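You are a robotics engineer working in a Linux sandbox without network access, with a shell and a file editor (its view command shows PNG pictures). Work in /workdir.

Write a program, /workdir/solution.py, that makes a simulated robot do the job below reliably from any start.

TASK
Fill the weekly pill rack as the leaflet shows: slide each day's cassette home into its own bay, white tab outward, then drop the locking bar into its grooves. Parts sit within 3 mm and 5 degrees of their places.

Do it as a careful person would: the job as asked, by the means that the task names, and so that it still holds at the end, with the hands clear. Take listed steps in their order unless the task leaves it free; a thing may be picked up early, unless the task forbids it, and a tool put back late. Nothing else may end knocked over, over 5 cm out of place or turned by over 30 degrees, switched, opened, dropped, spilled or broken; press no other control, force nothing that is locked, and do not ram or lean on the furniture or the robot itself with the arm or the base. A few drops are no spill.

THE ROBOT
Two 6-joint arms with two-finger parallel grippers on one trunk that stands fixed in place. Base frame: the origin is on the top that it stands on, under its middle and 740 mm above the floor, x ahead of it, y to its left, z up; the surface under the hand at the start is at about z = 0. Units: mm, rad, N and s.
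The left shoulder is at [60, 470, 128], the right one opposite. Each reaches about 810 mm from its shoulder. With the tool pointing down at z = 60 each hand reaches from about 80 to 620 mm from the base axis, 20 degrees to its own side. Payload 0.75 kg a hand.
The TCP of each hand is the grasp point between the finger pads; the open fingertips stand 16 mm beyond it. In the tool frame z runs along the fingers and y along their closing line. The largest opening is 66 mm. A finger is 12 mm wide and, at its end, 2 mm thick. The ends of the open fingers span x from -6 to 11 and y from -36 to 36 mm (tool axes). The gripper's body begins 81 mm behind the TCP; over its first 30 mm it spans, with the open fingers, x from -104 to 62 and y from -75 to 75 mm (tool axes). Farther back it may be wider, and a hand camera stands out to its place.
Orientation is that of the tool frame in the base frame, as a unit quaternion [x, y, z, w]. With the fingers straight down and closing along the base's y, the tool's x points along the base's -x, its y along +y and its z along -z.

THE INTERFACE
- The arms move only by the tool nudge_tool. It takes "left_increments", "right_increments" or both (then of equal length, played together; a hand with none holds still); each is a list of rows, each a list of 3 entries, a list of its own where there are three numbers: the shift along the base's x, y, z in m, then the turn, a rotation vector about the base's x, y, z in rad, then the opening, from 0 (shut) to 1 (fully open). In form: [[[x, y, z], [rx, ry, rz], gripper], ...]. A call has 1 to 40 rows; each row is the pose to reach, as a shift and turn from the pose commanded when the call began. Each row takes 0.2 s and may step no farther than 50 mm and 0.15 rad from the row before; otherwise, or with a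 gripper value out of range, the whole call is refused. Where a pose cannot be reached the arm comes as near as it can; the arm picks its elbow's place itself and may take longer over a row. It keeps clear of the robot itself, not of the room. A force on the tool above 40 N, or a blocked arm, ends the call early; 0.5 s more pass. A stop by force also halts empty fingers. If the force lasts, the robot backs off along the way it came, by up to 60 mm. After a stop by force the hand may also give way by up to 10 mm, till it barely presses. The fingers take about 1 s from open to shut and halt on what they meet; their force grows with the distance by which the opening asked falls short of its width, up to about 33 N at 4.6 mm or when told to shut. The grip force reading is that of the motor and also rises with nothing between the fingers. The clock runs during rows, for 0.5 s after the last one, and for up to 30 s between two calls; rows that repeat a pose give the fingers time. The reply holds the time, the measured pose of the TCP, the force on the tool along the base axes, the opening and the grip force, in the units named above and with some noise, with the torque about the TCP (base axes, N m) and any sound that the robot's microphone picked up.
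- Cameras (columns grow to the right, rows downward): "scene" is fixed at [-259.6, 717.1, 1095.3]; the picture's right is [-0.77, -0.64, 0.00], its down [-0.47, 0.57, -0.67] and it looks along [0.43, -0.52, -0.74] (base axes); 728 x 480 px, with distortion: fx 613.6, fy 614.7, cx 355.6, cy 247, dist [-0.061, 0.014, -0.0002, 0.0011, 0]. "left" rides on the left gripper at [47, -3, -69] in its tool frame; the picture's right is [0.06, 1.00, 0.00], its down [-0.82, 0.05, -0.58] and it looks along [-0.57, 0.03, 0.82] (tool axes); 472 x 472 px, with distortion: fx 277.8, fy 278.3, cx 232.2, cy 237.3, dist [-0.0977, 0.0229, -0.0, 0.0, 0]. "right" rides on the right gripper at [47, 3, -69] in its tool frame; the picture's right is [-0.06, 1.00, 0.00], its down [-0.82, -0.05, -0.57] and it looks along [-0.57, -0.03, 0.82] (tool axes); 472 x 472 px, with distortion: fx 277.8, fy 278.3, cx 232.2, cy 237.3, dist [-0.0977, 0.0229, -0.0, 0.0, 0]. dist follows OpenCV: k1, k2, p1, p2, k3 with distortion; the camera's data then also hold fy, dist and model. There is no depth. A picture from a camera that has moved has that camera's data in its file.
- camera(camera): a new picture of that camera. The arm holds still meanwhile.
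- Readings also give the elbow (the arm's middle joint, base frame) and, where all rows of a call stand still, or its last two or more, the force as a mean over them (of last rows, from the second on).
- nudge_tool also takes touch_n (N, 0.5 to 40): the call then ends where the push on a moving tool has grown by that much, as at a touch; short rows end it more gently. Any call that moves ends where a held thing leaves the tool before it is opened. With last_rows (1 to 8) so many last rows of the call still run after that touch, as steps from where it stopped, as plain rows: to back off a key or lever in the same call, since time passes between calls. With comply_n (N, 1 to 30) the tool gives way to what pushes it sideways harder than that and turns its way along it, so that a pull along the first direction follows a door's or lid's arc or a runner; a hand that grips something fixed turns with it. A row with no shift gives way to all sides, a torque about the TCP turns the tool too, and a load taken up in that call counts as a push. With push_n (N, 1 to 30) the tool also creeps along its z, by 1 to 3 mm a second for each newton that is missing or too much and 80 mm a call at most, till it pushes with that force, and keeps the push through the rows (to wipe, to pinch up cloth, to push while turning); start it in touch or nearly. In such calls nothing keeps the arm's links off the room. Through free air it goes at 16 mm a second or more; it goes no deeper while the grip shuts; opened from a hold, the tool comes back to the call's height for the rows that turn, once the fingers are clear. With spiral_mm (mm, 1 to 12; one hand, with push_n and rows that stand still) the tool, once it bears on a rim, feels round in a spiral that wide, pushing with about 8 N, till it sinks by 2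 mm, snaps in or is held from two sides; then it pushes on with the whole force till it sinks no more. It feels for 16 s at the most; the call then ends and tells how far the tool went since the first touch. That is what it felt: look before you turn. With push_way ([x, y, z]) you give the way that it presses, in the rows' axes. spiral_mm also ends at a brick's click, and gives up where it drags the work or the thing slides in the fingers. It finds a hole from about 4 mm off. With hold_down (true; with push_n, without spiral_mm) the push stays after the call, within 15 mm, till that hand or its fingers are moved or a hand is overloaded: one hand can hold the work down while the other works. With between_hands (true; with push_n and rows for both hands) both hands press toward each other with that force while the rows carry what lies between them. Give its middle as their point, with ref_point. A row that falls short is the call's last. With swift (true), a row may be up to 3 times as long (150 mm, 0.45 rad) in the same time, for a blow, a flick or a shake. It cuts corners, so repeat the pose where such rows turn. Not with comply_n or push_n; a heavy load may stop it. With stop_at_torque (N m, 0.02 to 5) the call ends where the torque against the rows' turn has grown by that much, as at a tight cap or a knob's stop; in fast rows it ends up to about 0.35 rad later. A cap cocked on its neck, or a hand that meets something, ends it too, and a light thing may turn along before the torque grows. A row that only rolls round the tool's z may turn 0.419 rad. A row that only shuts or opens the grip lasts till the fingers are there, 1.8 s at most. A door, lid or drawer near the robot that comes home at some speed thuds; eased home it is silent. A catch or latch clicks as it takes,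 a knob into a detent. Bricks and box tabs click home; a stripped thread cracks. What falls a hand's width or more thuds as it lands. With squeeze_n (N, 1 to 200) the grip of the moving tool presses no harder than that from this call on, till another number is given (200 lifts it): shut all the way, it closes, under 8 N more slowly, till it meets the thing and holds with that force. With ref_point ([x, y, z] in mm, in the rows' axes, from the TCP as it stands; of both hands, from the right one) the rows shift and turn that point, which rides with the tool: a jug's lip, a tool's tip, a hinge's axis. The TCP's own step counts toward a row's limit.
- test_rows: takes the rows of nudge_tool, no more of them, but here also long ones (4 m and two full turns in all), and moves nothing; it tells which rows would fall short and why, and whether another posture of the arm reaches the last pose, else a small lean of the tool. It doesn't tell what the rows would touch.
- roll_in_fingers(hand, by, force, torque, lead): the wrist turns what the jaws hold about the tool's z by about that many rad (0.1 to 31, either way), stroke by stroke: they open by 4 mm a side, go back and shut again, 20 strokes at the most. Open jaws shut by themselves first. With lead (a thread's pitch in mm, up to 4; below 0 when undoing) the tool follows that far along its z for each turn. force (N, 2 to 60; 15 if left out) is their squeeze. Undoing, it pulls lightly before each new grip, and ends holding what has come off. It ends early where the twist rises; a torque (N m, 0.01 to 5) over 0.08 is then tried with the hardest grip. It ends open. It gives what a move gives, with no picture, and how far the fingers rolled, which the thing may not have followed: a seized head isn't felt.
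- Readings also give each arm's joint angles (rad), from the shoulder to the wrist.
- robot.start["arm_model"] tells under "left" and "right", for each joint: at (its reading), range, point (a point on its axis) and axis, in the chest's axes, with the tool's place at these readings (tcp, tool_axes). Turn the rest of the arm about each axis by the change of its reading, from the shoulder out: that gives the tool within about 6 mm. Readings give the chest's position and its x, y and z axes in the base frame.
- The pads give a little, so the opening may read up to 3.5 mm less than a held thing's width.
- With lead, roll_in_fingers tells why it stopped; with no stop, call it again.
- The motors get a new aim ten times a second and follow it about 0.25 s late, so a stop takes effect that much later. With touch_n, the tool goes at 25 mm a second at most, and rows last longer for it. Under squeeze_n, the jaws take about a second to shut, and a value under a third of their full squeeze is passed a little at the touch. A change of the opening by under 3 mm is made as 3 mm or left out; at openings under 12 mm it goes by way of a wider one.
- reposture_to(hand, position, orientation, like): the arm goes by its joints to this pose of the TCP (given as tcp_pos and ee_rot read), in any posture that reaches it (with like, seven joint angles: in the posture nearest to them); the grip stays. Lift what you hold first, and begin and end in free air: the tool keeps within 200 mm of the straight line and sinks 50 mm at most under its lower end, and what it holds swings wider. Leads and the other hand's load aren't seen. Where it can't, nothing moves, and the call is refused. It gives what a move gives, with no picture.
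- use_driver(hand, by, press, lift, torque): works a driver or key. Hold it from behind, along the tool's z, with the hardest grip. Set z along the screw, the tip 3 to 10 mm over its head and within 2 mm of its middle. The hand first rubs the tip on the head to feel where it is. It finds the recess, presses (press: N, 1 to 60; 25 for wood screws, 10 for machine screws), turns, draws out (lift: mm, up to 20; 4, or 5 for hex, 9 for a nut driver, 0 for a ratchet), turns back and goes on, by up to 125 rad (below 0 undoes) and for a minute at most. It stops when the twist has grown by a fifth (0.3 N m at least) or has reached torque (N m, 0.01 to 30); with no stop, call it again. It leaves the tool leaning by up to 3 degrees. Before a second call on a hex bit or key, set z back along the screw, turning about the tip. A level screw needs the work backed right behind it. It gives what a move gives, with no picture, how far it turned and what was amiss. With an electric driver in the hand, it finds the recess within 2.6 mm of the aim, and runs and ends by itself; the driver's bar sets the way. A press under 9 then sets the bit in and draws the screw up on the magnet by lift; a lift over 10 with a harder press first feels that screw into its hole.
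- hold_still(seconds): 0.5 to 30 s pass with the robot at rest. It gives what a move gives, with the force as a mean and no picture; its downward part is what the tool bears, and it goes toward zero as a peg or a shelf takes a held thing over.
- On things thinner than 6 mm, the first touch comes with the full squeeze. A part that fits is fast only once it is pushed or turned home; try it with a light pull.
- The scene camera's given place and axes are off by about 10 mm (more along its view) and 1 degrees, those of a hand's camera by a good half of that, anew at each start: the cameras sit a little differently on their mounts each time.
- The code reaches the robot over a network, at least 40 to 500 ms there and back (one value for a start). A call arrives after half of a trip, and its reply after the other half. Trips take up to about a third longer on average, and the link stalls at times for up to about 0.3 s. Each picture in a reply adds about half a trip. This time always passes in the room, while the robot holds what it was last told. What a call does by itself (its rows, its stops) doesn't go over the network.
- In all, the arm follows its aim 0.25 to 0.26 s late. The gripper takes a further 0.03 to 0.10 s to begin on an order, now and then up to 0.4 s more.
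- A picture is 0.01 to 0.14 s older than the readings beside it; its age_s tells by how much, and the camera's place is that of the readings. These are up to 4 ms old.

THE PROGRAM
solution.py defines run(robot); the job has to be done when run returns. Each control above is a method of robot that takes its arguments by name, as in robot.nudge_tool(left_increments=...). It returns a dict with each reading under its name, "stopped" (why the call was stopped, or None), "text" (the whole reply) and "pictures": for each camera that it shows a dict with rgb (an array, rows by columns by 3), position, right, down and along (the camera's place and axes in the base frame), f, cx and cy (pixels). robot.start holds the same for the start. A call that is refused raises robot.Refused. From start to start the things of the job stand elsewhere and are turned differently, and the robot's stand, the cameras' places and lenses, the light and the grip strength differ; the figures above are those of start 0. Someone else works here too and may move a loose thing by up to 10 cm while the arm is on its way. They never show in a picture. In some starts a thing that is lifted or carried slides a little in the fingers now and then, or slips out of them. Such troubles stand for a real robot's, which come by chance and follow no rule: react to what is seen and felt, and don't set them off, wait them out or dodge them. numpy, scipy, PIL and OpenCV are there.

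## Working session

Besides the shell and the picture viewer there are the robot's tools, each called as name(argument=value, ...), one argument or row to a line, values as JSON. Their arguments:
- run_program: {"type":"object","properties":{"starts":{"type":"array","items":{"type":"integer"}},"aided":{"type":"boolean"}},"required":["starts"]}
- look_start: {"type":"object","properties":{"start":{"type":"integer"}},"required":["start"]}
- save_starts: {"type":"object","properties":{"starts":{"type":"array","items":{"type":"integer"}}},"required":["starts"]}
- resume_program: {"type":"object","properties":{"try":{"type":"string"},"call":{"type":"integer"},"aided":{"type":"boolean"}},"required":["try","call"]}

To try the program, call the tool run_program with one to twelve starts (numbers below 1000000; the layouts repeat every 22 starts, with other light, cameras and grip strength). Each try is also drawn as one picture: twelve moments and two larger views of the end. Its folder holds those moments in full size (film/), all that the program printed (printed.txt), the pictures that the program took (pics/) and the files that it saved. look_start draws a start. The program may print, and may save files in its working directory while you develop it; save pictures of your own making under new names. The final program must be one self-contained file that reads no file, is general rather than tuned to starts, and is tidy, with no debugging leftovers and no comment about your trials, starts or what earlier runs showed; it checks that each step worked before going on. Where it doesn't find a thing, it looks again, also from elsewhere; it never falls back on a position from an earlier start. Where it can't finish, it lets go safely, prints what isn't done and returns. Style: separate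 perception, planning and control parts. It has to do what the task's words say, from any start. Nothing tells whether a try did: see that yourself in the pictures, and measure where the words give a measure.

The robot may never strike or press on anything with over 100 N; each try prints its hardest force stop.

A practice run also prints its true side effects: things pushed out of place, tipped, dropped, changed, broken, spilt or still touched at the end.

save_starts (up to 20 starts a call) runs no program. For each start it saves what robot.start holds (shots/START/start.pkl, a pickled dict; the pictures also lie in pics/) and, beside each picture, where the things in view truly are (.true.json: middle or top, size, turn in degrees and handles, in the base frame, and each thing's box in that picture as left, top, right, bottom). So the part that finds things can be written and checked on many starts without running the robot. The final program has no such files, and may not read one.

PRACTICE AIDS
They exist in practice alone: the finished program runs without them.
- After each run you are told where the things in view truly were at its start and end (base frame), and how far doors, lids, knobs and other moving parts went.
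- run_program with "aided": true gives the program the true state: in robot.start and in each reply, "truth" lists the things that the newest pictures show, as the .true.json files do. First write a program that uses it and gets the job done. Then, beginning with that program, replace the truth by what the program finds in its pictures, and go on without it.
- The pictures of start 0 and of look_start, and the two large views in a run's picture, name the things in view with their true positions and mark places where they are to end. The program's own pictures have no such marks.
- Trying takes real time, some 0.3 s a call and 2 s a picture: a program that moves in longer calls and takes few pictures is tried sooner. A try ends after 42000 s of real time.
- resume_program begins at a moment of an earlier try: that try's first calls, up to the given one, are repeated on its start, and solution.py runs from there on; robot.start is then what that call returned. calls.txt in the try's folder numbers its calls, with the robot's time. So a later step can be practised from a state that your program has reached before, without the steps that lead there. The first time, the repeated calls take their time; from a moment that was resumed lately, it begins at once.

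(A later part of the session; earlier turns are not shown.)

View /workdir/v/a.png

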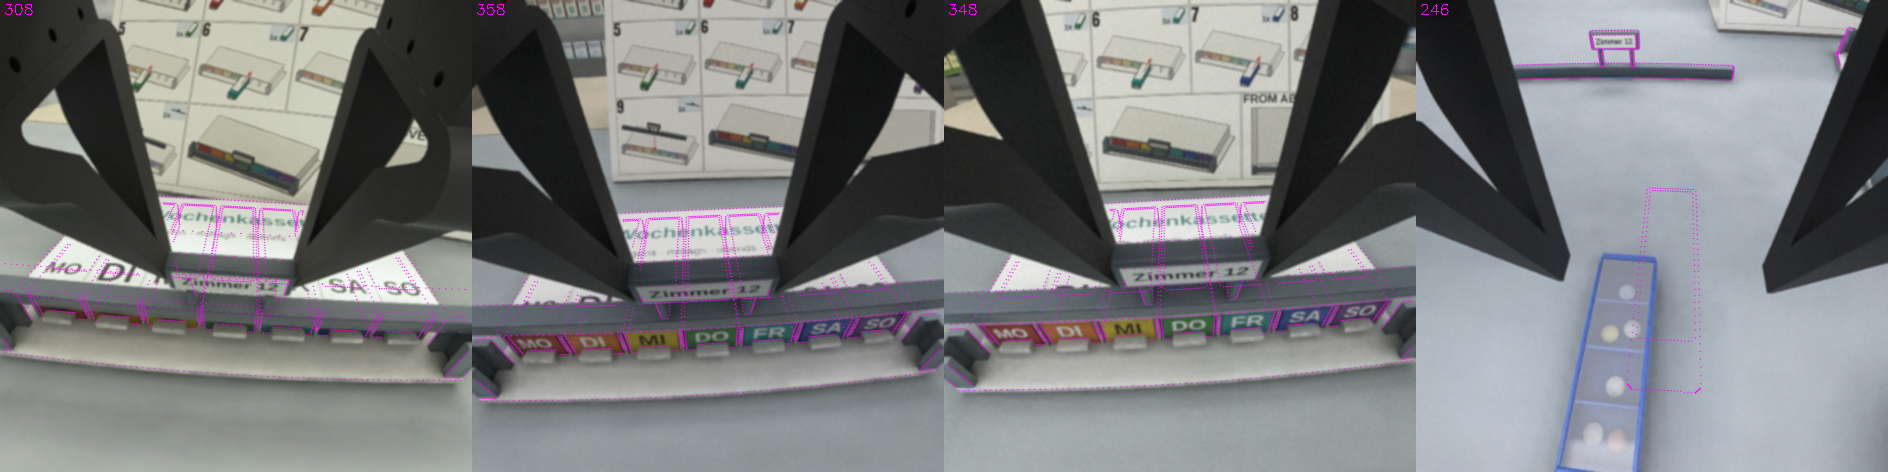

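```bash
cd /workdir && wc -l src/* && ls dev && cat src/80_task.py
```

```text
   145 src/00_head.py
   113 src/10_robot.py
   235 src/20_models.in
   293 src/30_fit.py
   146 src/40_find.py
   111 src/50_map.py
   156 src/55_watch.py
   438 src/60_plan.py
   146 src/70_control.py
   504 src/80_task.py
  2287 total
b2.py
b3.py
ba0.py
bench.py
build.py
cal.pkl
dry.py
e1.py
e2.py
e3.py
e4.py
e5.py
e6.py
e7.py
ed.py
err1.pkl
fing.pkl
fing1.py
fing2.py
fit1.py
fit2.py
fit3.py
fit4.py
fits.pkl
fits2.pkl
geo0.py
hook.py
jd.py
jd2.py
jd3.py
jd4.py
kin0.py
lay.pkl
leafink.pkl
leaflet.txt
mont.py
plot.py
print.txt
rec.py
replay.py
show.py
sol.py
sum.py
t1.py
t10.py
t11.py
t12.py
t13.py
t14.py
t15.py
t2.py
t3.py
t4.py
t5.py
t6.py
t7.py
t8.py
t9.py
tex.pkl
tools.py
top.py
trk0.py
xlib.py
# ======================================================================================
# Task
# ======================================================================================

SQUEEZE = {**dict.fromkeys(DAYS, 22), BAR: 30}
SURVEY = {"right": [(470, -120), (270, -130), (400, -380), (150, -230), (330, -540), (130, -60)],
          "left": [(330, 0), (470, 190), (250, 210), (480, 360), (130, 130), (280, 400)]}
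ROD_ENDS = np.array([[-BAR_HALF, 0, 0], [BAR_HALF, 0, 0]])
MOST_STEPS, MOST_TROUBLES = 160, 30


class Job:
    def __init__(self, robot):
        self.robot = robot
        models = {hand: ArmModel(robot.start, hand) for hand in HANDS}
        self.arms = {hand: Arm(robot, hand, models[hand]) for hand in HANDS}
        self.lenses = {hand: Lens(robot.start["pictures"][hand]) for hand in HANDS}
        self.world = Map(models)
        self.watcher, self.planner = Watcher(self.world), Planner(models, self.world.poses)
        self.doubted = set()  # things to look for anew once the hands are empty
        self.failures = collections.Counter()  # of grasps, so that the next one is another
        self.depths = {}  # how far along its bay each cassette is that has been slid in
        self.unchecked = set()  # parts in the rack that have not been measured since they moved
        self.bays_checked = self.bar_in = False
        self.rack_moved = np.eye(4)  # by the hands, in all

    # ---- moving and looking ----

    def load(self, arm):
        return apply(arm.in_hand, SHAPES[arm.held].skin) if arm.held else None

    def body(self, arm):
        """Points on a hand and on what it holds, in the tool frame."""
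        if arm.held:
            return np.r_[hand_points(arm.width), self.load(arm)]
        return hand_points(max(arm.width, arm.opening))

    def check(self, arm, done=True):
        if arm.held and arm.width < width_of(arm.held) - 8:
            name = arm.held
            self.let_go(arm, FULL_OPENING / 2)
            self.doubted.add(name)
            raise Trouble(f"the {name} slipped out of the fingers")
        if not done:
            raise Trouble(f"the {arm.hand} arm was stopped")

    def move(self, arm, *targets, **options):
        self.check(arm, arm.straight(*targets, **options))

    def travel(self, arm, target):
        self.check(arm, arm.swing_through(
            self.planner.route(arm.hand, arm.tool, target, self.body(arm), self.load(arm))))

    def park(self, arm):
        rest = tool_pose(arm.model.built.shoulder + (230, 0, 60), 0)
        if separation(arm.tool, rest)[0] > 40:
            self.travel(arm, rest)

    def go(self, arm, target):
        """Travel to a pose, with the other arm out of the way."""
        for other in self.arms.values():
            if other is not arm:
                self.park(other)
        self.travel(arm, target)

    def hands_near(self, name):
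        spot = self.world.poses[name][:3, 3]
        return sorted(HANDS, key=lambda hand: np.linalg.norm(self.arms[hand].tool[:3, 3] - spot))

    def take_view(self, arm):
        picture = self.robot.camera(camera=arm.hand)["pictures"][arm.hand]
        return View(arm.hand, self.lenses[arm.hand], arm.model, picture, arm.width)

    def look(self, arm):
        """Take a picture and update the map; returns the things seen, a held one included."""
        if not arm.held and arm.opening < FULL_OPENING:
            arm.grip(FULL_OPENING)
        seen = self.watcher.see(self.take_view(arm), arm.held, arm.in_hand)
        in_hand = self.watcher.in_hand(arm.held, arm.in_hand) if arm.held else None
        if in_hand is not None:
            arm.in_hand = in_hand
            seen.add(arm.held)
        return seen

    def look_again(self, arm, name, touched=False):
        """Make sure of the thing that a hand is about to work on, and of what the hand holds."""
        before = self.world.poses[name]
        self.world.loosen(name, *((3.0, 0.02) if touched or name != RACK else (0.3, 0.002)))
        seen = self.look(arm)
        if name not in seen:
            self.world.poses.setdefault(name, before)
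            self.doubted.add(name)
            raise Trouble(f"the {name} is not where it was")
        if remoteness(before, self.world.poses[name]) > 25 and not touched:
            raise Trouble(f"the {name} has to be approached anew")
        if arm.held and arm.held not in seen:
            raise Trouble(f"the {arm.held} has turned in the fingers")

    def look_at(self, spot, distance, hands=HANDS, choice=0):
        """Look at a spot on the table with the nearer hand that can."""
        spot = np.r_[spot, 10]
        for hand in sorted(hands, key=lambda hand: np.linalg.norm(
                self.arms[hand].model.built.shoulder - spot)):
            tools = list(itertools.islice(self.planner.viewpoints(hand, spot, distance), choice + 1))
            if tools:
                self.go(self.arms[hand], tools[-1])
                self.look(self.arms[hand])
                return

    def calibrate_cameras(self):
        """Each camera's mount follows from where it sees its own fingers."""
        for arm in self.arms.values():
            for opening in (30, 48, FULL_OPENING):
                arm.grip(opening)
                self.world.begin_view(self.take_view(arm))
                fit = fit_fingers(self.world.view)
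                if fit.matched > 0.7:
                    self.world.add_fingers(fit)

    def missing(self):
        return [name for name in self.watcher.loose if name not in self.world.poses]

    def follow_hints(self, choice):
        for name in self.missing():
            for spot in self.watcher.hints.pop(name, [])[::-1][:3]:
                for distance in (260, 380):
                    if name not in self.world.poses:
                        self.look_at(spot, distance, choice=choice)

    def find_everything(self):
        """Look where missing things were glimpsed, then all over, each time from elsewhere."""
        for round_ in range(3):
            if LEAFLET in self.world.poses:
                self.follow_hints(3 * round_)
            for hand, spots in SURVEY.items():
                for spot in spots:
                    if self.missing():
                        self.look_at(spot, 400 - 50 * round_, [hand], choice=3 * round_)
            self.follow_hints(3 * round_ + 1)
        if self.missing():
            raise Trouble("not found: " + ", ".join(self.missing()))

    # ---- taking and laying down ----

    def pick(self, name, hand, grasp):
        arm, poses = self.arms[hand], self.world.poses
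        self.failures[name] += 1
        self.go(arm, shift(z=HOVER) @ poses[name] @ grasp.tool)
        self.look_again(arm, name)
        target = poses[name] @ grasp.tool
        opening = self.planner.opening_for(hand, name, target, spare=0.2, tight=True)
        if not opening:
            raise Trouble(f"there is no room for the fingers at the {name}")
        arm.grip(opening)
        self.move(arm, shift(z=HOVER - 12) @ target, shift(z=2) @ target)
        if not arm.held_back:
            arm.settle(target, FINGERTIP, 1.5, tries=3)
        if arm.held_back:
            self.doubted.add(name)
            raise Trouble(f"the fingers met something above the {name}")
        arm.grip(0, squeeze_n=SQUEEZE[name])
        if abs(arm.width - width_of(name) + 1) > 4:
            arm.grip(opening)
            self.doubted.add(name)
            raise Trouble(f"the fingers did not close on the {name}")
        # The pads centre the thing and square it up; the rest stays as it lay.
        offset = to_motion(inverse(target) @ arm.tool) * (1, 0, 1, 0, 1, 0)
        arm.held, arm.in_hand = name, inverse(grasp.held @ from_motion(offset))
        arm.taken_from = poses.pop(name)
        self.watcher.loose.remove(name)
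        del self.failures[name]
        self.move(arm, shift(z=CARRY_HEIGHT - 6) @ arm.tool)

    def let_go(self, arm, opening):
        """Open the fingers; what they held is then a loose thing again."""
        name, where = arm.held, arm.tool @ arm.in_hand
        arm.held = None
        arm.grip(opening)
        self.watcher.loose.append(name)
        self.world.put(name, flat_pose(*where[:2, 3], yaw_of(where)), ON_TABLE / 100)

    def lay_down(self, arm, place):
        name = arm.held
        self.go(arm, shift(z=CARRY_HEIGHT) @ place @ inverse(arm.in_hand))
        self.look(arm)
        target = place @ inverse(arm.in_hand)
        if self.planner.clearance(apply(target, self.body(arm))) < 2:
            raise Trouble(f"the place for the {name} is not free any more")
        self.move(arm, shift(z=6) @ target, shift(z=-0.5) @ target)
        self.let_go(arm, width_of(name) + 12)
        self.move(arm, shift(z=HOVER) @ arm.tool)
        if name not in self.look(arm):
            self.doubted.add(name)

    def picks(self, name, ways=None, tight=False):
        """The best ways to take a thing; after a failure, others come first."""
        picks = collections.deque(itertools.islice(
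            self.planner.picks(name, self.world.poses[name], ways, 1 - 0.3 * tight, tight), 24))
        picks.rotate(-(self.failures[name] // 2))
        return list(picks)

    def relocate(self, name, in_the_way):
        """Bring a thing to a place from which it can be put in, or at least work it free."""
        for tight in (False, True):
            if plan := self.planner.relocation(name, self.picks(name, tight=tight), in_the_way):
                hand, grasp, place = plan
                self.pick(name, hand, grasp)
                return self.lay_down(self.arms[hand], place)
        gaps = self.planner.gaps(apply(self.world.poses[name], SHAPES[name].skin), [name])
        for other in sorted(set(gaps) & set(PARTS), key=gaps.get):
            plan = gaps[other] < 40 and self.planner.relocation(other, self.picks(other), True)
            if plan:
                self.pick(other, *plan[:2])
                return self.lay_down(self.arms[plan[0]], plan[2])
        shove = name in DAYS and self.planner.freeing_shove(self.hands_near(name), name)
        if not shove:
            raise Trouble(f"no way to move the {name}")
        self.shove(name, *shove)

    def fetch(self, name):
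        """Take a thing so that it can be put in; None if something had to be moved first."""
        ways = list(self.planner.fitting_ways(name))
        if self.clear_lane(name, ways[0][1]):
            return None
        for hand, grasp in self.picks(name, ways):
            self.pick(name, hand, grasp)
            return self.arms[hand]
        return self.relocate(name, in_the_way=False)

    def clear_lane(self, name, grasp):
        """Move a part that lies where a thing is to be put in; False if there is none."""
        for other, gap in self.planner.lane_gaps(name, grasp).items():
            if other in PARTS and gap < 8:
                self.relocate(other, in_the_way=True)
                return True
        return False

    # ---- pushing ----

    def push(self, name, hand, stroke):
        """Make a stroke that is given in the frame of a thing."""
        arm, expected = self.arms[hand], self.world.poses[name]
        self.go(arm, expected @ stroke.at(stroke.start, STROKE_HOVER))
        self.look_again(arm, name)
        where = self.world.poses[name]
        arm.grip(0, squeeze_n=8)
        self.move(arm, where @ stroke.at(stroke.start, 3))
        if not arm.held_back:
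            arm.settle(where @ stroke.at(stroke.start), FINGERTIP, 1.2, tries=3)
        if arm.held_back:
            raise Trouble("the fingers met something before a push")
        self.move(arm, where @ stroke.at(stroke.end - 4), step=10)
        self.move(arm, where @ stroke.at(stroke.end), step=2, learn=False)
        self.move(arm, where @ stroke.at(stroke.end - 6, 4),
                  where @ stroke.at(stroke.end - 16, STROKE_HOVER))

    def shove(self, name, hand, stroke, move):
        """Push a thing along the table, and see where it has got to."""
        self.push(name, hand, stroke)
        before = self.world.poses[name]
        self.watcher.lose(name)
        self.watcher.hints[name] = [(before @ move)[:2, 3]]
        self.find_everything()
        if name == RACK:
            self.rack_moved = self.rack_moved @ inverse(before) @ self.world.poses[RACK]

    def move_rack(self, target, near_enough):
        for _ in range(8):
            shove = self.planner.shove_toward(self.hands_near(RACK), target)
            if not shove:
                break
            self.shove(RACK, *shove)
            if near_enough():
                return
        raise Trouble("the rack could not be shoved far enough")

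    def make_room(self, names):
        """Shove the rack to where the hands can work at it."""
        self.move_rack(self.planner.rack_place(names),
                       lambda: self.planner.workable(names, spare=1.2))

    def rack_is_back(self):
        return (separation(np.eye(4), self.rack_moved) < (35, 0.3)).all()

    # ---- working at the rack ----

    def in_rack(self, arm):
        """The held thing's pose in the rack's frame, by the newest picture."""
        tool = self.world.camera() @ inverse(arm.model.mount)
        return inverse(self.world.poses[RACK]) @ tool @ arm.in_hand

    def holding_at(self, arm, where):
        """The tool pose that brings the held thing to a pose in the rack's frame."""
        return self.world.poses[RACK] @ where @ inverse(arm.in_hand)

    def look_at_rack(self, arm, touched=False):
        before = self.world.poses[RACK]
        self.look_again(arm, RACK, touched)
        if touched:
            self.rack_moved = self.rack_moved @ inverse(before) @ self.world.poses[RACK]

    def inspect(self, x, measure):
        """Measure something at the rack's front, from one viewpoint after another."""
        for hand, tool in list(self.planner.rack_viewpoints(self.hands_near(RACK), x))[::4][:3]:
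            self.go(self.arms[hand], tool)
            self.look_at_rack(self.arms[hand], touched=True)
            if measure():
                return True
        return False

    def line_up(self, arm, where, points, tolerance):
        """Bring points of the held thing to where a pose in the rack's frame has them."""
        for _ in range(4):
            arm.settle(self.holding_at(arm, where), apply(arm.in_hand, points), 0.8 * tolerance)
            self.check(arm)
            self.look_at_rack(arm)
            miss = np.linalg.norm(apply(self.in_rack(arm), points) - apply(where, points), axis=-1)
            if miss.max() < tolerance:
                return

    def leave_in_rack(self, arm):
        name = arm.held
        self.let_go(arm, width_of(name) + 10)
        self.watcher.loose.remove(name)
        self.world.forget(name)
        self.unchecked.add(name)
        self.move(arm, shift(z=HOVER) @ arm.tool)
        self.look_at_rack(arm, touched=True)

    def verify(self, name):
        """Measure a part in the rack; one that does not show there has to be looked for."""
        x, measure = (0, self.measure_bar) if name == BAR else (
            bay_x(name), functools.partial(self.measure_depth, name))
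        if not self.inspect(x, measure):
            self.unchecked.remove(name)
            self.depths.pop(name, None)
            self.bar_in &= name != BAR
            self.watcher.loose.append(name)
            self.watcher.hints[name] = [apply(self.world.poses[RACK], (x, -90, 0))[:2]]
            raise Trouble(f"the {name} does not show in its place")

    # ---- the cassettes ----

    def enter_bay(self, arm, day):
        """One corner of the nose goes in first and is laid against its wall, then the other."""
        self.line_up(arm, at_bay(day, -7, -2, 1.5, ENTRY_YAW), NOSE * Y, 1.5)
        way = ((-4, -2, -1.5, ENTRY_YAW), (0.5, -2, -1.5, ENTRY_YAW), (1.5, 2.5, -1.5, ENTRY_YAW),
               (8, 2, -1.2, 0.8 * ENTRY_YAW))
        self.move(arm, *(self.holding_at(arm, at_bay(day, *place)) for place in way),
                  step=3, learn=False)
        self.look_at_rack(arm, touched=True)
        x, y, _ = apply(self.in_rack(arm), NOSE * Y)
        return y > MOUTH + 2.5 and abs(x - bay_x(day)) < 8

    def slide_in(self, arm, day):
        def bay(*place):
            return self.holding_at(arm, at_bay(day, *place))

        self.go(arm, bay(-12, -1, 40, ENTRY_YAW))
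        self.look_at_rack(arm)
        self.move(arm, bay(-12, -1, 5, ENTRY_YAW))
        try:
            for _ in range(4):
                if self.enter_bay(arm, day):
                    break
                self.move(arm, bay(-8, 0, 2, ENTRY_YAW))
            else:
                raise Trouble(f"the {day} cassette does not enter its bay")
            self.move(arm, bay(14, 0, 0, 0.03), bay(SLID_IN, 0, 0, 0, 0.005), step=5, learn=False)
        except Trouble:
            if arm.held:
                arm.straight(bay(-14, 0, 2, ENTRY_YAW / 2), learn=False)
            raise
        self.depths[day] = (inverse(self.world.poses[RACK]) @ arm.tool @ arm.in_hand)[1, 3]
        self.leave_in_rack(arm)
        self.measure_depth(day)

    def measure_depth(self, day):
        where = self.watcher.in_bay(day, [self.depths[day], self.depths[day] - 5])
        if where is None:
            where = self.watcher.in_bay(day, np.arange(MOUTH - NOSE, HOME + 3, 5))
        if where is not None:
            self.depths[day] = where[1, 3]
            self.unchecked.remove(day)
        return where is not None

    def push_home(self, day):
        way = self.planner.stroke(self.hands_near(RACK), RACK, cassette_strokes(day, self.depths[day]))
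        if not way:
            return self.clear_lane(day, grasps_of(day)[0]) or self.make_room(self.undone())
        self.unchecked.add(day)
        self.bays_checked = False
        self.push(RACK, *way)
        self.depths[day] = HOME - 2

    def is_home(self, day):
        return self.depths.get(day, -np.inf) > HOME - 1.3

    # ---- the locking bar ----

    def enter_grooves(self, arm):
        """The leaning bar's lower edge dips in, is drawn to the grooves' front, and rights itself."""
        self.line_up(arm, at_grooves(-2.5, 4, BAR_LEAN), ROD_ENDS, 1.0)
        way = ((2.5, 3, BAR_LEAN, 0), (3, 2, BAR_LEAN, 1.5), (3, 1, BAR_LEAN, -1.5),
               (4, -1.5, BAR_LEAN, 0.5), (5, -1.5, BAR_LEAN / 2), (8, -1.5, 0))
        self.move(arm, *(self.holding_at(arm, at_grooves(*place)) for place in way),
                  step=4, learn=False)
        self.look_at_rack(arm, touched=True)
        return apply(self.in_rack(arm), ROD_ENDS)[:, 2].max() < POST_TOP - 2.5

    def seat_bar(self, arm):
        def grooves(*place):
            return self.holding_at(arm, at_grooves(*place))

        self.go(arm, grooves(-20, 9, BAR_LEAN))
        self.look_at_rack(arm)
        for _ in range(5):
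            self.move(arm, grooves(-6, 5, BAR_LEAN))
            if self.enter_grooves(arm):
                break
            self.move(arm, shift(z=12) @ arm.tool)
        else:
            raise Trouble("the locking bar does not enter its grooves")
        self.move(arm, grooves(SEATED - 1), step=5, learn=False)
        self.bar_in = True
        self.leave_in_rack(arm)
        self.measure_bar()

    def measure_bar(self):
        where = self.watcher.in_grooves()
        if where is not None and np.abs(
                apply(where, ROD_ENDS) - apply(at_grooves(SEATED), ROD_ENDS)).max() < 2.5:
            self.unchecked.remove(BAR)
        return BAR not in self.unchecked

    # ---- the whole job ----

    def undone(self):
        return [name for name in PARTS if name in self.unchecked
                or not (self.bar_in if name == BAR else self.is_home(name))]

    def recover(self):
        """Empty the hands, and find whatever is missing or in doubt."""
        for arm in self.arms.values():
            if arm.held:
                self.lay_down(arm, self.planner.resting_place(
                    arm.hand, arm.held, arm.in_hand, self.body(arm), arm.taken_from))
        while self.doubted:
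            self.watcher.lose(self.doubted.pop())
        self.find_everything()

    def step(self):
        """Take the next step that the leaflet's order calls for."""
        name = self.undone()[0]
        if name in self.unchecked:
            self.verify(name)
        elif name in self.depths:
            self.push_home(name)
        elif name == BAR and not self.bays_checked:
            self.unchecked.update(DAYS)
            self.bays_checked = True
        elif not self.planner.workable([name]):
            self.make_room(self.undone())
        elif arm := self.fetch(name):
            if name == BAR:
                self.seat_bar(arm)
            else:
                self.slide_in(arm, name)

    def work(self):
        self.calibrate_cameras()
        troubles = 0
        for _ in range(MOST_STEPS):
            if troubles > MOST_TROUBLES or not self.undone() and self.rack_is_back():
                break
            try:
                self.recover()
                if self.undone():
                    self.step()
                else:
                    self.move_rack(self.world.poses[RACK] @ inverse(self.rack_moved),
                                   self.rack_is_back)
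            except (Trouble, self.robot.Refused) as trouble:
                troubles += 1
                print(f"Trying again: {trouble}.")

    def withdraw(self, arm):
        """Leave a hand empty and clear of everything."""
        if arm.held:
            lowest = apply(arm.tool, self.load(arm))[:, 2].min()
            arm.straight(shift(z=-lowest) @ arm.tool, touch_n=8)
            self.let_go(arm, width_of(arm.held) + 12)
        self.park(arm)


def run(robot):
    job = Job(robot)
    for part in (job.work, *(functools.partial(job.withdraw, arm) for arm in job.arms.values())):
        try:
            part()
        except (Trouble, robot.Refused) as trouble:
            print(f"Gave up: {trouble}.")
    undone = job.undone()
    print("Not done: " + ", ".join(undone) + "." if undone else "The rack is filled and locked.")
```

```bash
cd /workdir && cat src/55_watch.py src/50_map.py
```

```text
class Watcher:
    """Keeps the map up to date with each picture, and finds what is missing from it."""

    SURPRISING = 30.0  # a fit that is this far from the map means that the thing has moved
    IN_HAND = np.diag([0.4, 0.2, 0.5, 0.004, 0.02, 0.004]) ** 2  # how a held thing slides, in tool axes

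    def __init__(self, world):
        self.world = world
        self.loose = list(SHAPES)  # the things that are neither in a hand nor in the rack
        self.hints = {}  # spots where a missing thing may be
        self.bar_facing = X
        self.load = []  # the thing in the hand that took the newest picture, as a cover

    def covers(self, name):
        to_camera = inverse(self.world.camera())
        return self.load + [(to_camera @ where, SHAPES[other].boxes)
                            for other, where in self.world.poses.items() if other != name]

    def lose(self, name):
        """Take a thing off the map, and look for it first where it was."""
        if name in self.world.poses:
            self.hints[name] = [self.world.poses.pop(name)[:2, 3]]

    def see(self, view, held=None, in_hand=None):
        """Take in a view; returns the names of the things that it showed."""
        self.world.begin_view(view)
        self.load = [(inverse(view.model.mount) @ in_hand, SHAPES[held].boxes)] if held else []
        known = [name for name in self.loose if name in self.world.poses]
        seen = {name for name in known if self._follow(name)}
        return seen | {name for name in self.loose
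                       if name not in self.world.poses and self._find(name)}

    def _share_in_view(self, name, where):
        """How much of a thing the newest view would show, and how far away that is."""
        view, shape = self.world.view, SHAPES[name]
        points = shape.points
        if name == LEAFLET:
            inked = shape.pattern.image > 0.5
            points = np.c_[shape.pattern.x[inked], shape.pattern.y[inked]][::20]
            points = apply(shape.pattern.frame, np.c_[points, np.zeros(len(points))])
        points = apply(where, points)
        shown = view.shows(view.lens.project(points)) & ~covered(points, self.covers(name))
        return shown.mean(), points[shown], np.linalg.norm(points.mean(0))

    def _clear(self, name, where):
        """Whether the newest view is near and steep enough to tell a thing by."""
        share, _, distance = self._share_in_view(name, where)
        if SHAPES[name].printed:
            return share > 0.3
        return share > 0.45 and distance < min(500, 2.2 * self.world.camera()[2, 3])

    def _fit(self, name, where, uncertainty, reaches):
        leeway = 4 * uncertainty + carried(spread(1, 0.01), where)

        def best(starts, reaches):
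            return max((fit_thing(self.world.view, name, start, leeway, reach, self.covers(name))
                        for start in starts for reach in reaches), key=lambda fit: fit.merit)

        fit = best([where], reaches)
        if name == BAR and fit.matched > 0.3:  # most of its edges also fit when it is off lengthwise
            fit = best([fit.pose @ shift(x) for x in (0, -8, 8, -18, 18, -32, 32)], [10])
        return fit

    def _follow(self, name):
        world, view = self.world, self.world.view
        where, uncertainty = world.expect(name)
        share, points, distance = self._share_in_view(name, where)
        if share < (0.05 if name == RACK else 0.4) or distance > 600:
            return False
        slopes = view.lens.sensitivity(points[::10], np.full((len(points[::10]), 2), 0.7))
        reach = 3 + 3 * np.sqrt(((slopes @ uncertainty) * slopes).sum(1).max())
        fit = self._fit(name, where, uncertainty, {np.clip(reach, 6, 12), np.clip(reach, 6, 28)})
        if (convincing(name, fit, followed=True)
                and not (name in DAYS and self._clear(name, where)
                         and label_at_tail(view, name, fit.pose, self.covers(name)) is False)
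                and self._enter(name, fit, world.poses[name])):
            return True
        if share > 0.3 and self._find(name):
            return True
        if share > 0.8 and distance < 350 and reach < 12:
            self.lose(name)
        return False

    def _find(self, name):
        view, camera, covers = self.world.view, self.world.camera(), self.covers(name)
        found = []
        for guess in guesses_for(name, view, camera):
            if name == BAR and guess[:3, 1] @ self.bar_facing < 0:
                guess = guess @ turn(2, np.pi)
            where, uncertainty = self.world.supposing(name, guess, ON_TABLE / 50).expect(name)
            leeway = np.linalg.inv(np.linalg.inv(uncertainty) + np.linalg.inv(carried(ROUGHLY, where)))
            fit = self._fit(name, where, leeway / 2, (10, 20))
            if convincing(name, fit) and looks_like(view, name, fit.pose, covers):
                if self._clear(name, fit.pose):
                    found.append((fit, guess))
                elif name not in DAYS:
                    self.hints.setdefault(name, []).append((camera @ fit.pose)[:2, 3])
        if found:
            return self._enter(name, *max(found, key=lambda item: item[0].merit))
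        if name in DAYS:
            self.hints.setdefault(name, []).extend(colour_patches(view, camera, name)[1][:1])
        return False

    def _enter(self, name, fit, resting):
        """Add a fit to the map; `resting` gives the height and the side that the thing lies on."""
        world = self.world
        before = world.poses.get(name)
        if before is None or world.surprise(name, fit) > self.SURPRISING:
            seen = world.camera() @ fit.pose
            slide = turn(2, yaw_of(seen) - yaw_of(resting)) @ pose(resting[:3, :3])
            place = shift(*seen[:2, 3], resting[2, 3]) @ slide
            if world.supposing(name, place, ON_TABLE).surprise(name, fit) > self.SURPRISING:
                return False
            world.put(name, place, ON_TABLE)
        world.add_thing(name, fit)
        self.hints.pop(name, None)
        if name == BAR:
            self.bar_facing = world.poses[BAR][:3, 1]
        return True

    def in_hand(self, name, before):
        """The held thing's pose in the tool frame by the newest view, or None."""
        view = self.world.view
        where = inverse(view.model.mount) @ before
        self.load = []
        for slid, reach in ((1, 6), (100, 20)):
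            leeway = carried(slid * self.IN_HAND, inverse(view.model.mount) @ shift(4, 0, 8))
            fit = max((fit_thing(view, name, where, leeway, reach, self.covers(name), plain_ground)
                       for plain_ground in {True, name != BAR}), key=lambda fit: fit.merit)
            if fit.matched > 0.6:
                return view.model.mount @ fit.pose
        return None

    def in_bay(self, day, depths):
        """A cassette's pose in the rack's frame, looked for at these depths of its bay."""
        view, rack = self.world.view, inverse(self.world.camera()) @ self.world.poses[RACK]
        guided = np.diag([0.7, 4, 0.2, 0.002, 0.002, 0.015]) ** 2
        found = []
        for depth in depths:
            where = rack @ shift(bay_x(day), depth, FLOOR)
            fit = fit_thing(view, day, where, carried(guided, where), 8, self.covers(day))
            if fit.matched > 0.55:
                found.append((fit.matched * fit.seen, inverse(rack) @ fit.pose))
        return max(found, key=lambda item: item[0])[1] if found else None

    def in_grooves(self):
        """The bar's pose in the rack's frame, looked for all the way up its grooves."""
        rack = inverse(self.world.camera()) @ self.world.poses[RACK]
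        guided = np.diag([1, 1.5, 3, 0.05, 0.04, 0.01]) ** 2
        places = [rack @ shift(0, GROOVE, z) for z in np.linspace(FLOOR, POST_TOP, 5)]
        fit = max((fit_thing(self.world.view, BAR, where, carried(guided, where), 10,
                             self.covers(BAR), plain_ground=False) for where in places),
                  key=lambda fit: fit.merit)
        return inverse(rack) @ fit.pose if fit.matched > 0.5 else None


# ======================================================================================
# Map
# ======================================================================================

ENCODER_JITTER = spread(0.25, 0.001)


class Map:
    """One Kalman filter over both arms' errors and the poses of all things.

    Its state also holds the error of the newest view alone, which the encoders' coarse
    steps cause.  A thing's part of the state is a small motion in the thing's own frame.
    """

    def __init__(self, models):
        self.models, self.poses = models, {}
        sizes = {**dict.fromkeys(HANDS, 18), "view": 6, **dict.fromkeys(SHAPES, 6)}
        ends = np.cumsum(list(sizes.values()))
        self.slots = {key: slice(end - size, end) for (key, size), end in zip(sizes.items(), ends)}
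        self.covariance = np.zeros((ends[-1], ends[-1]))
        self.view, self.jitter = None, np.zeros(6)
        for hand in HANDS:
            self._reset(hand, np.diag(ArmModel.ERROR_SIZES**2))

    def _reset(self, key, covariance):
        slot = self.slots[key]
        self.covariance[slot], self.covariance[:, slot] = 0, 0
        self.covariance[slot, slot] = covariance

    def put(self, name, where, uncertainty):
        """Enter a thing anew; the uncertainty is given along the base's axes."""
        self.poses[name] = where
        self._reset(name, carried(uncertainty, pose(where[:3, :3].T)))

    def forget(self, name):
        self.poses.pop(name, None)

    def loosen(self, name, mm, rad):
        """Allow for a thing having been nudged along the table."""
        slot = self.slots[name]
        self.covariance[slot, slot] += np.diag([mm, mm, 0, 0, 0, rad]) ** 2

    def begin_view(self, view):
        self.view, self.jitter = view, np.zeros(6)
        self._reset("view", ENCODER_JITTER)
        slot = self.slots[view.hand]
        drift = 0.01 * ArmModel.ERROR_SIZES * (np.arange(18) < 12)
        self.covariance[slot, slot] += np.diag(drift**2)

    def camera(self):
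        """The best estimate of the newest view's camera pose."""
        return self.view.camera @ from_motion(self.jitter)

    def _observe_thing(self, name):
        camera, by_errors = self.view.model.camera_sensitivity(self.view.joints)
        where = inverse(camera @ from_motion(self.jitter)) @ self.poses[name]
        slopes = np.zeros((6, len(self.covariance)))
        slopes[:, self.slots[self.view.hand]] = -by_errors
        slopes[:, self.slots["view"]] = -np.eye(6)
        slopes[:, self.slots[name]] = adjoint(where)
        return where, slopes

    def _observe_fingers(self):
        slopes = np.zeros((6, len(self.covariance)))
        slopes[:, self.slots[self.view.hand]][:, 12:] = -np.eye(6)
        return inverse(self.view.model.mount), slopes

    def expect(self, name):
        """A thing's pose in the newest view's camera frame, and the covariance of that."""
        where, slopes = self._observe_thing(name)
        return where, slopes @ self.covariance @ slopes.T

    def surprise(self, name, fit):
        """Squared Mahalanobis distance of a fit from what is expected."""
        where, uncertainty = self.expect(name)
        miss = to_motion(fit.pose @ inverse(where))
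        return miss @ np.linalg.solve(uncertainty + fit.covariance(), miss)

    def supposing(self, name, where, uncertainty):
        """A copy of the map, not to be updated, in which a thing is entered anew."""
        trial = copy.copy(self)
        trial.poses, trial.covariance = dict(self.poses), self.covariance.copy()
        trial.put(name, where, uncertainty)
        return trial

    def _advance(self, step):
        for hand, model in self.models.items():
            model.set_errors(model.errors + step[self.slots[hand]])
        self.jitter = self.jitter + step[self.slots["view"]]
        for name in self.poses:
            self.poses[name] = self.poses[name] @ from_motion(step[self.slots[name]])

    def _update(self, observe, fit):
        moved, noise = np.zeros(len(self.covariance)), fit.covariance()
        for _ in range(3):
            where, slopes = observe()
            shared = slopes @ self.covariance
            gain = np.linalg.solve(shared @ slopes.T + noise, shared).T
            total = gain @ (to_motion(fit.pose @ inverse(where)) + slopes @ moved)
            self._advance(total - moved)
            moved = total
        self.covariance -= gain @ shared
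        self.covariance = (self.covariance + self.covariance.T) / 2

    def add_thing(self, name, fit):
        self._update(lambda: self._observe_thing(name), fit)

    def add_fingers(self, fit):
        self._update(self._observe_fingers, fit)
```

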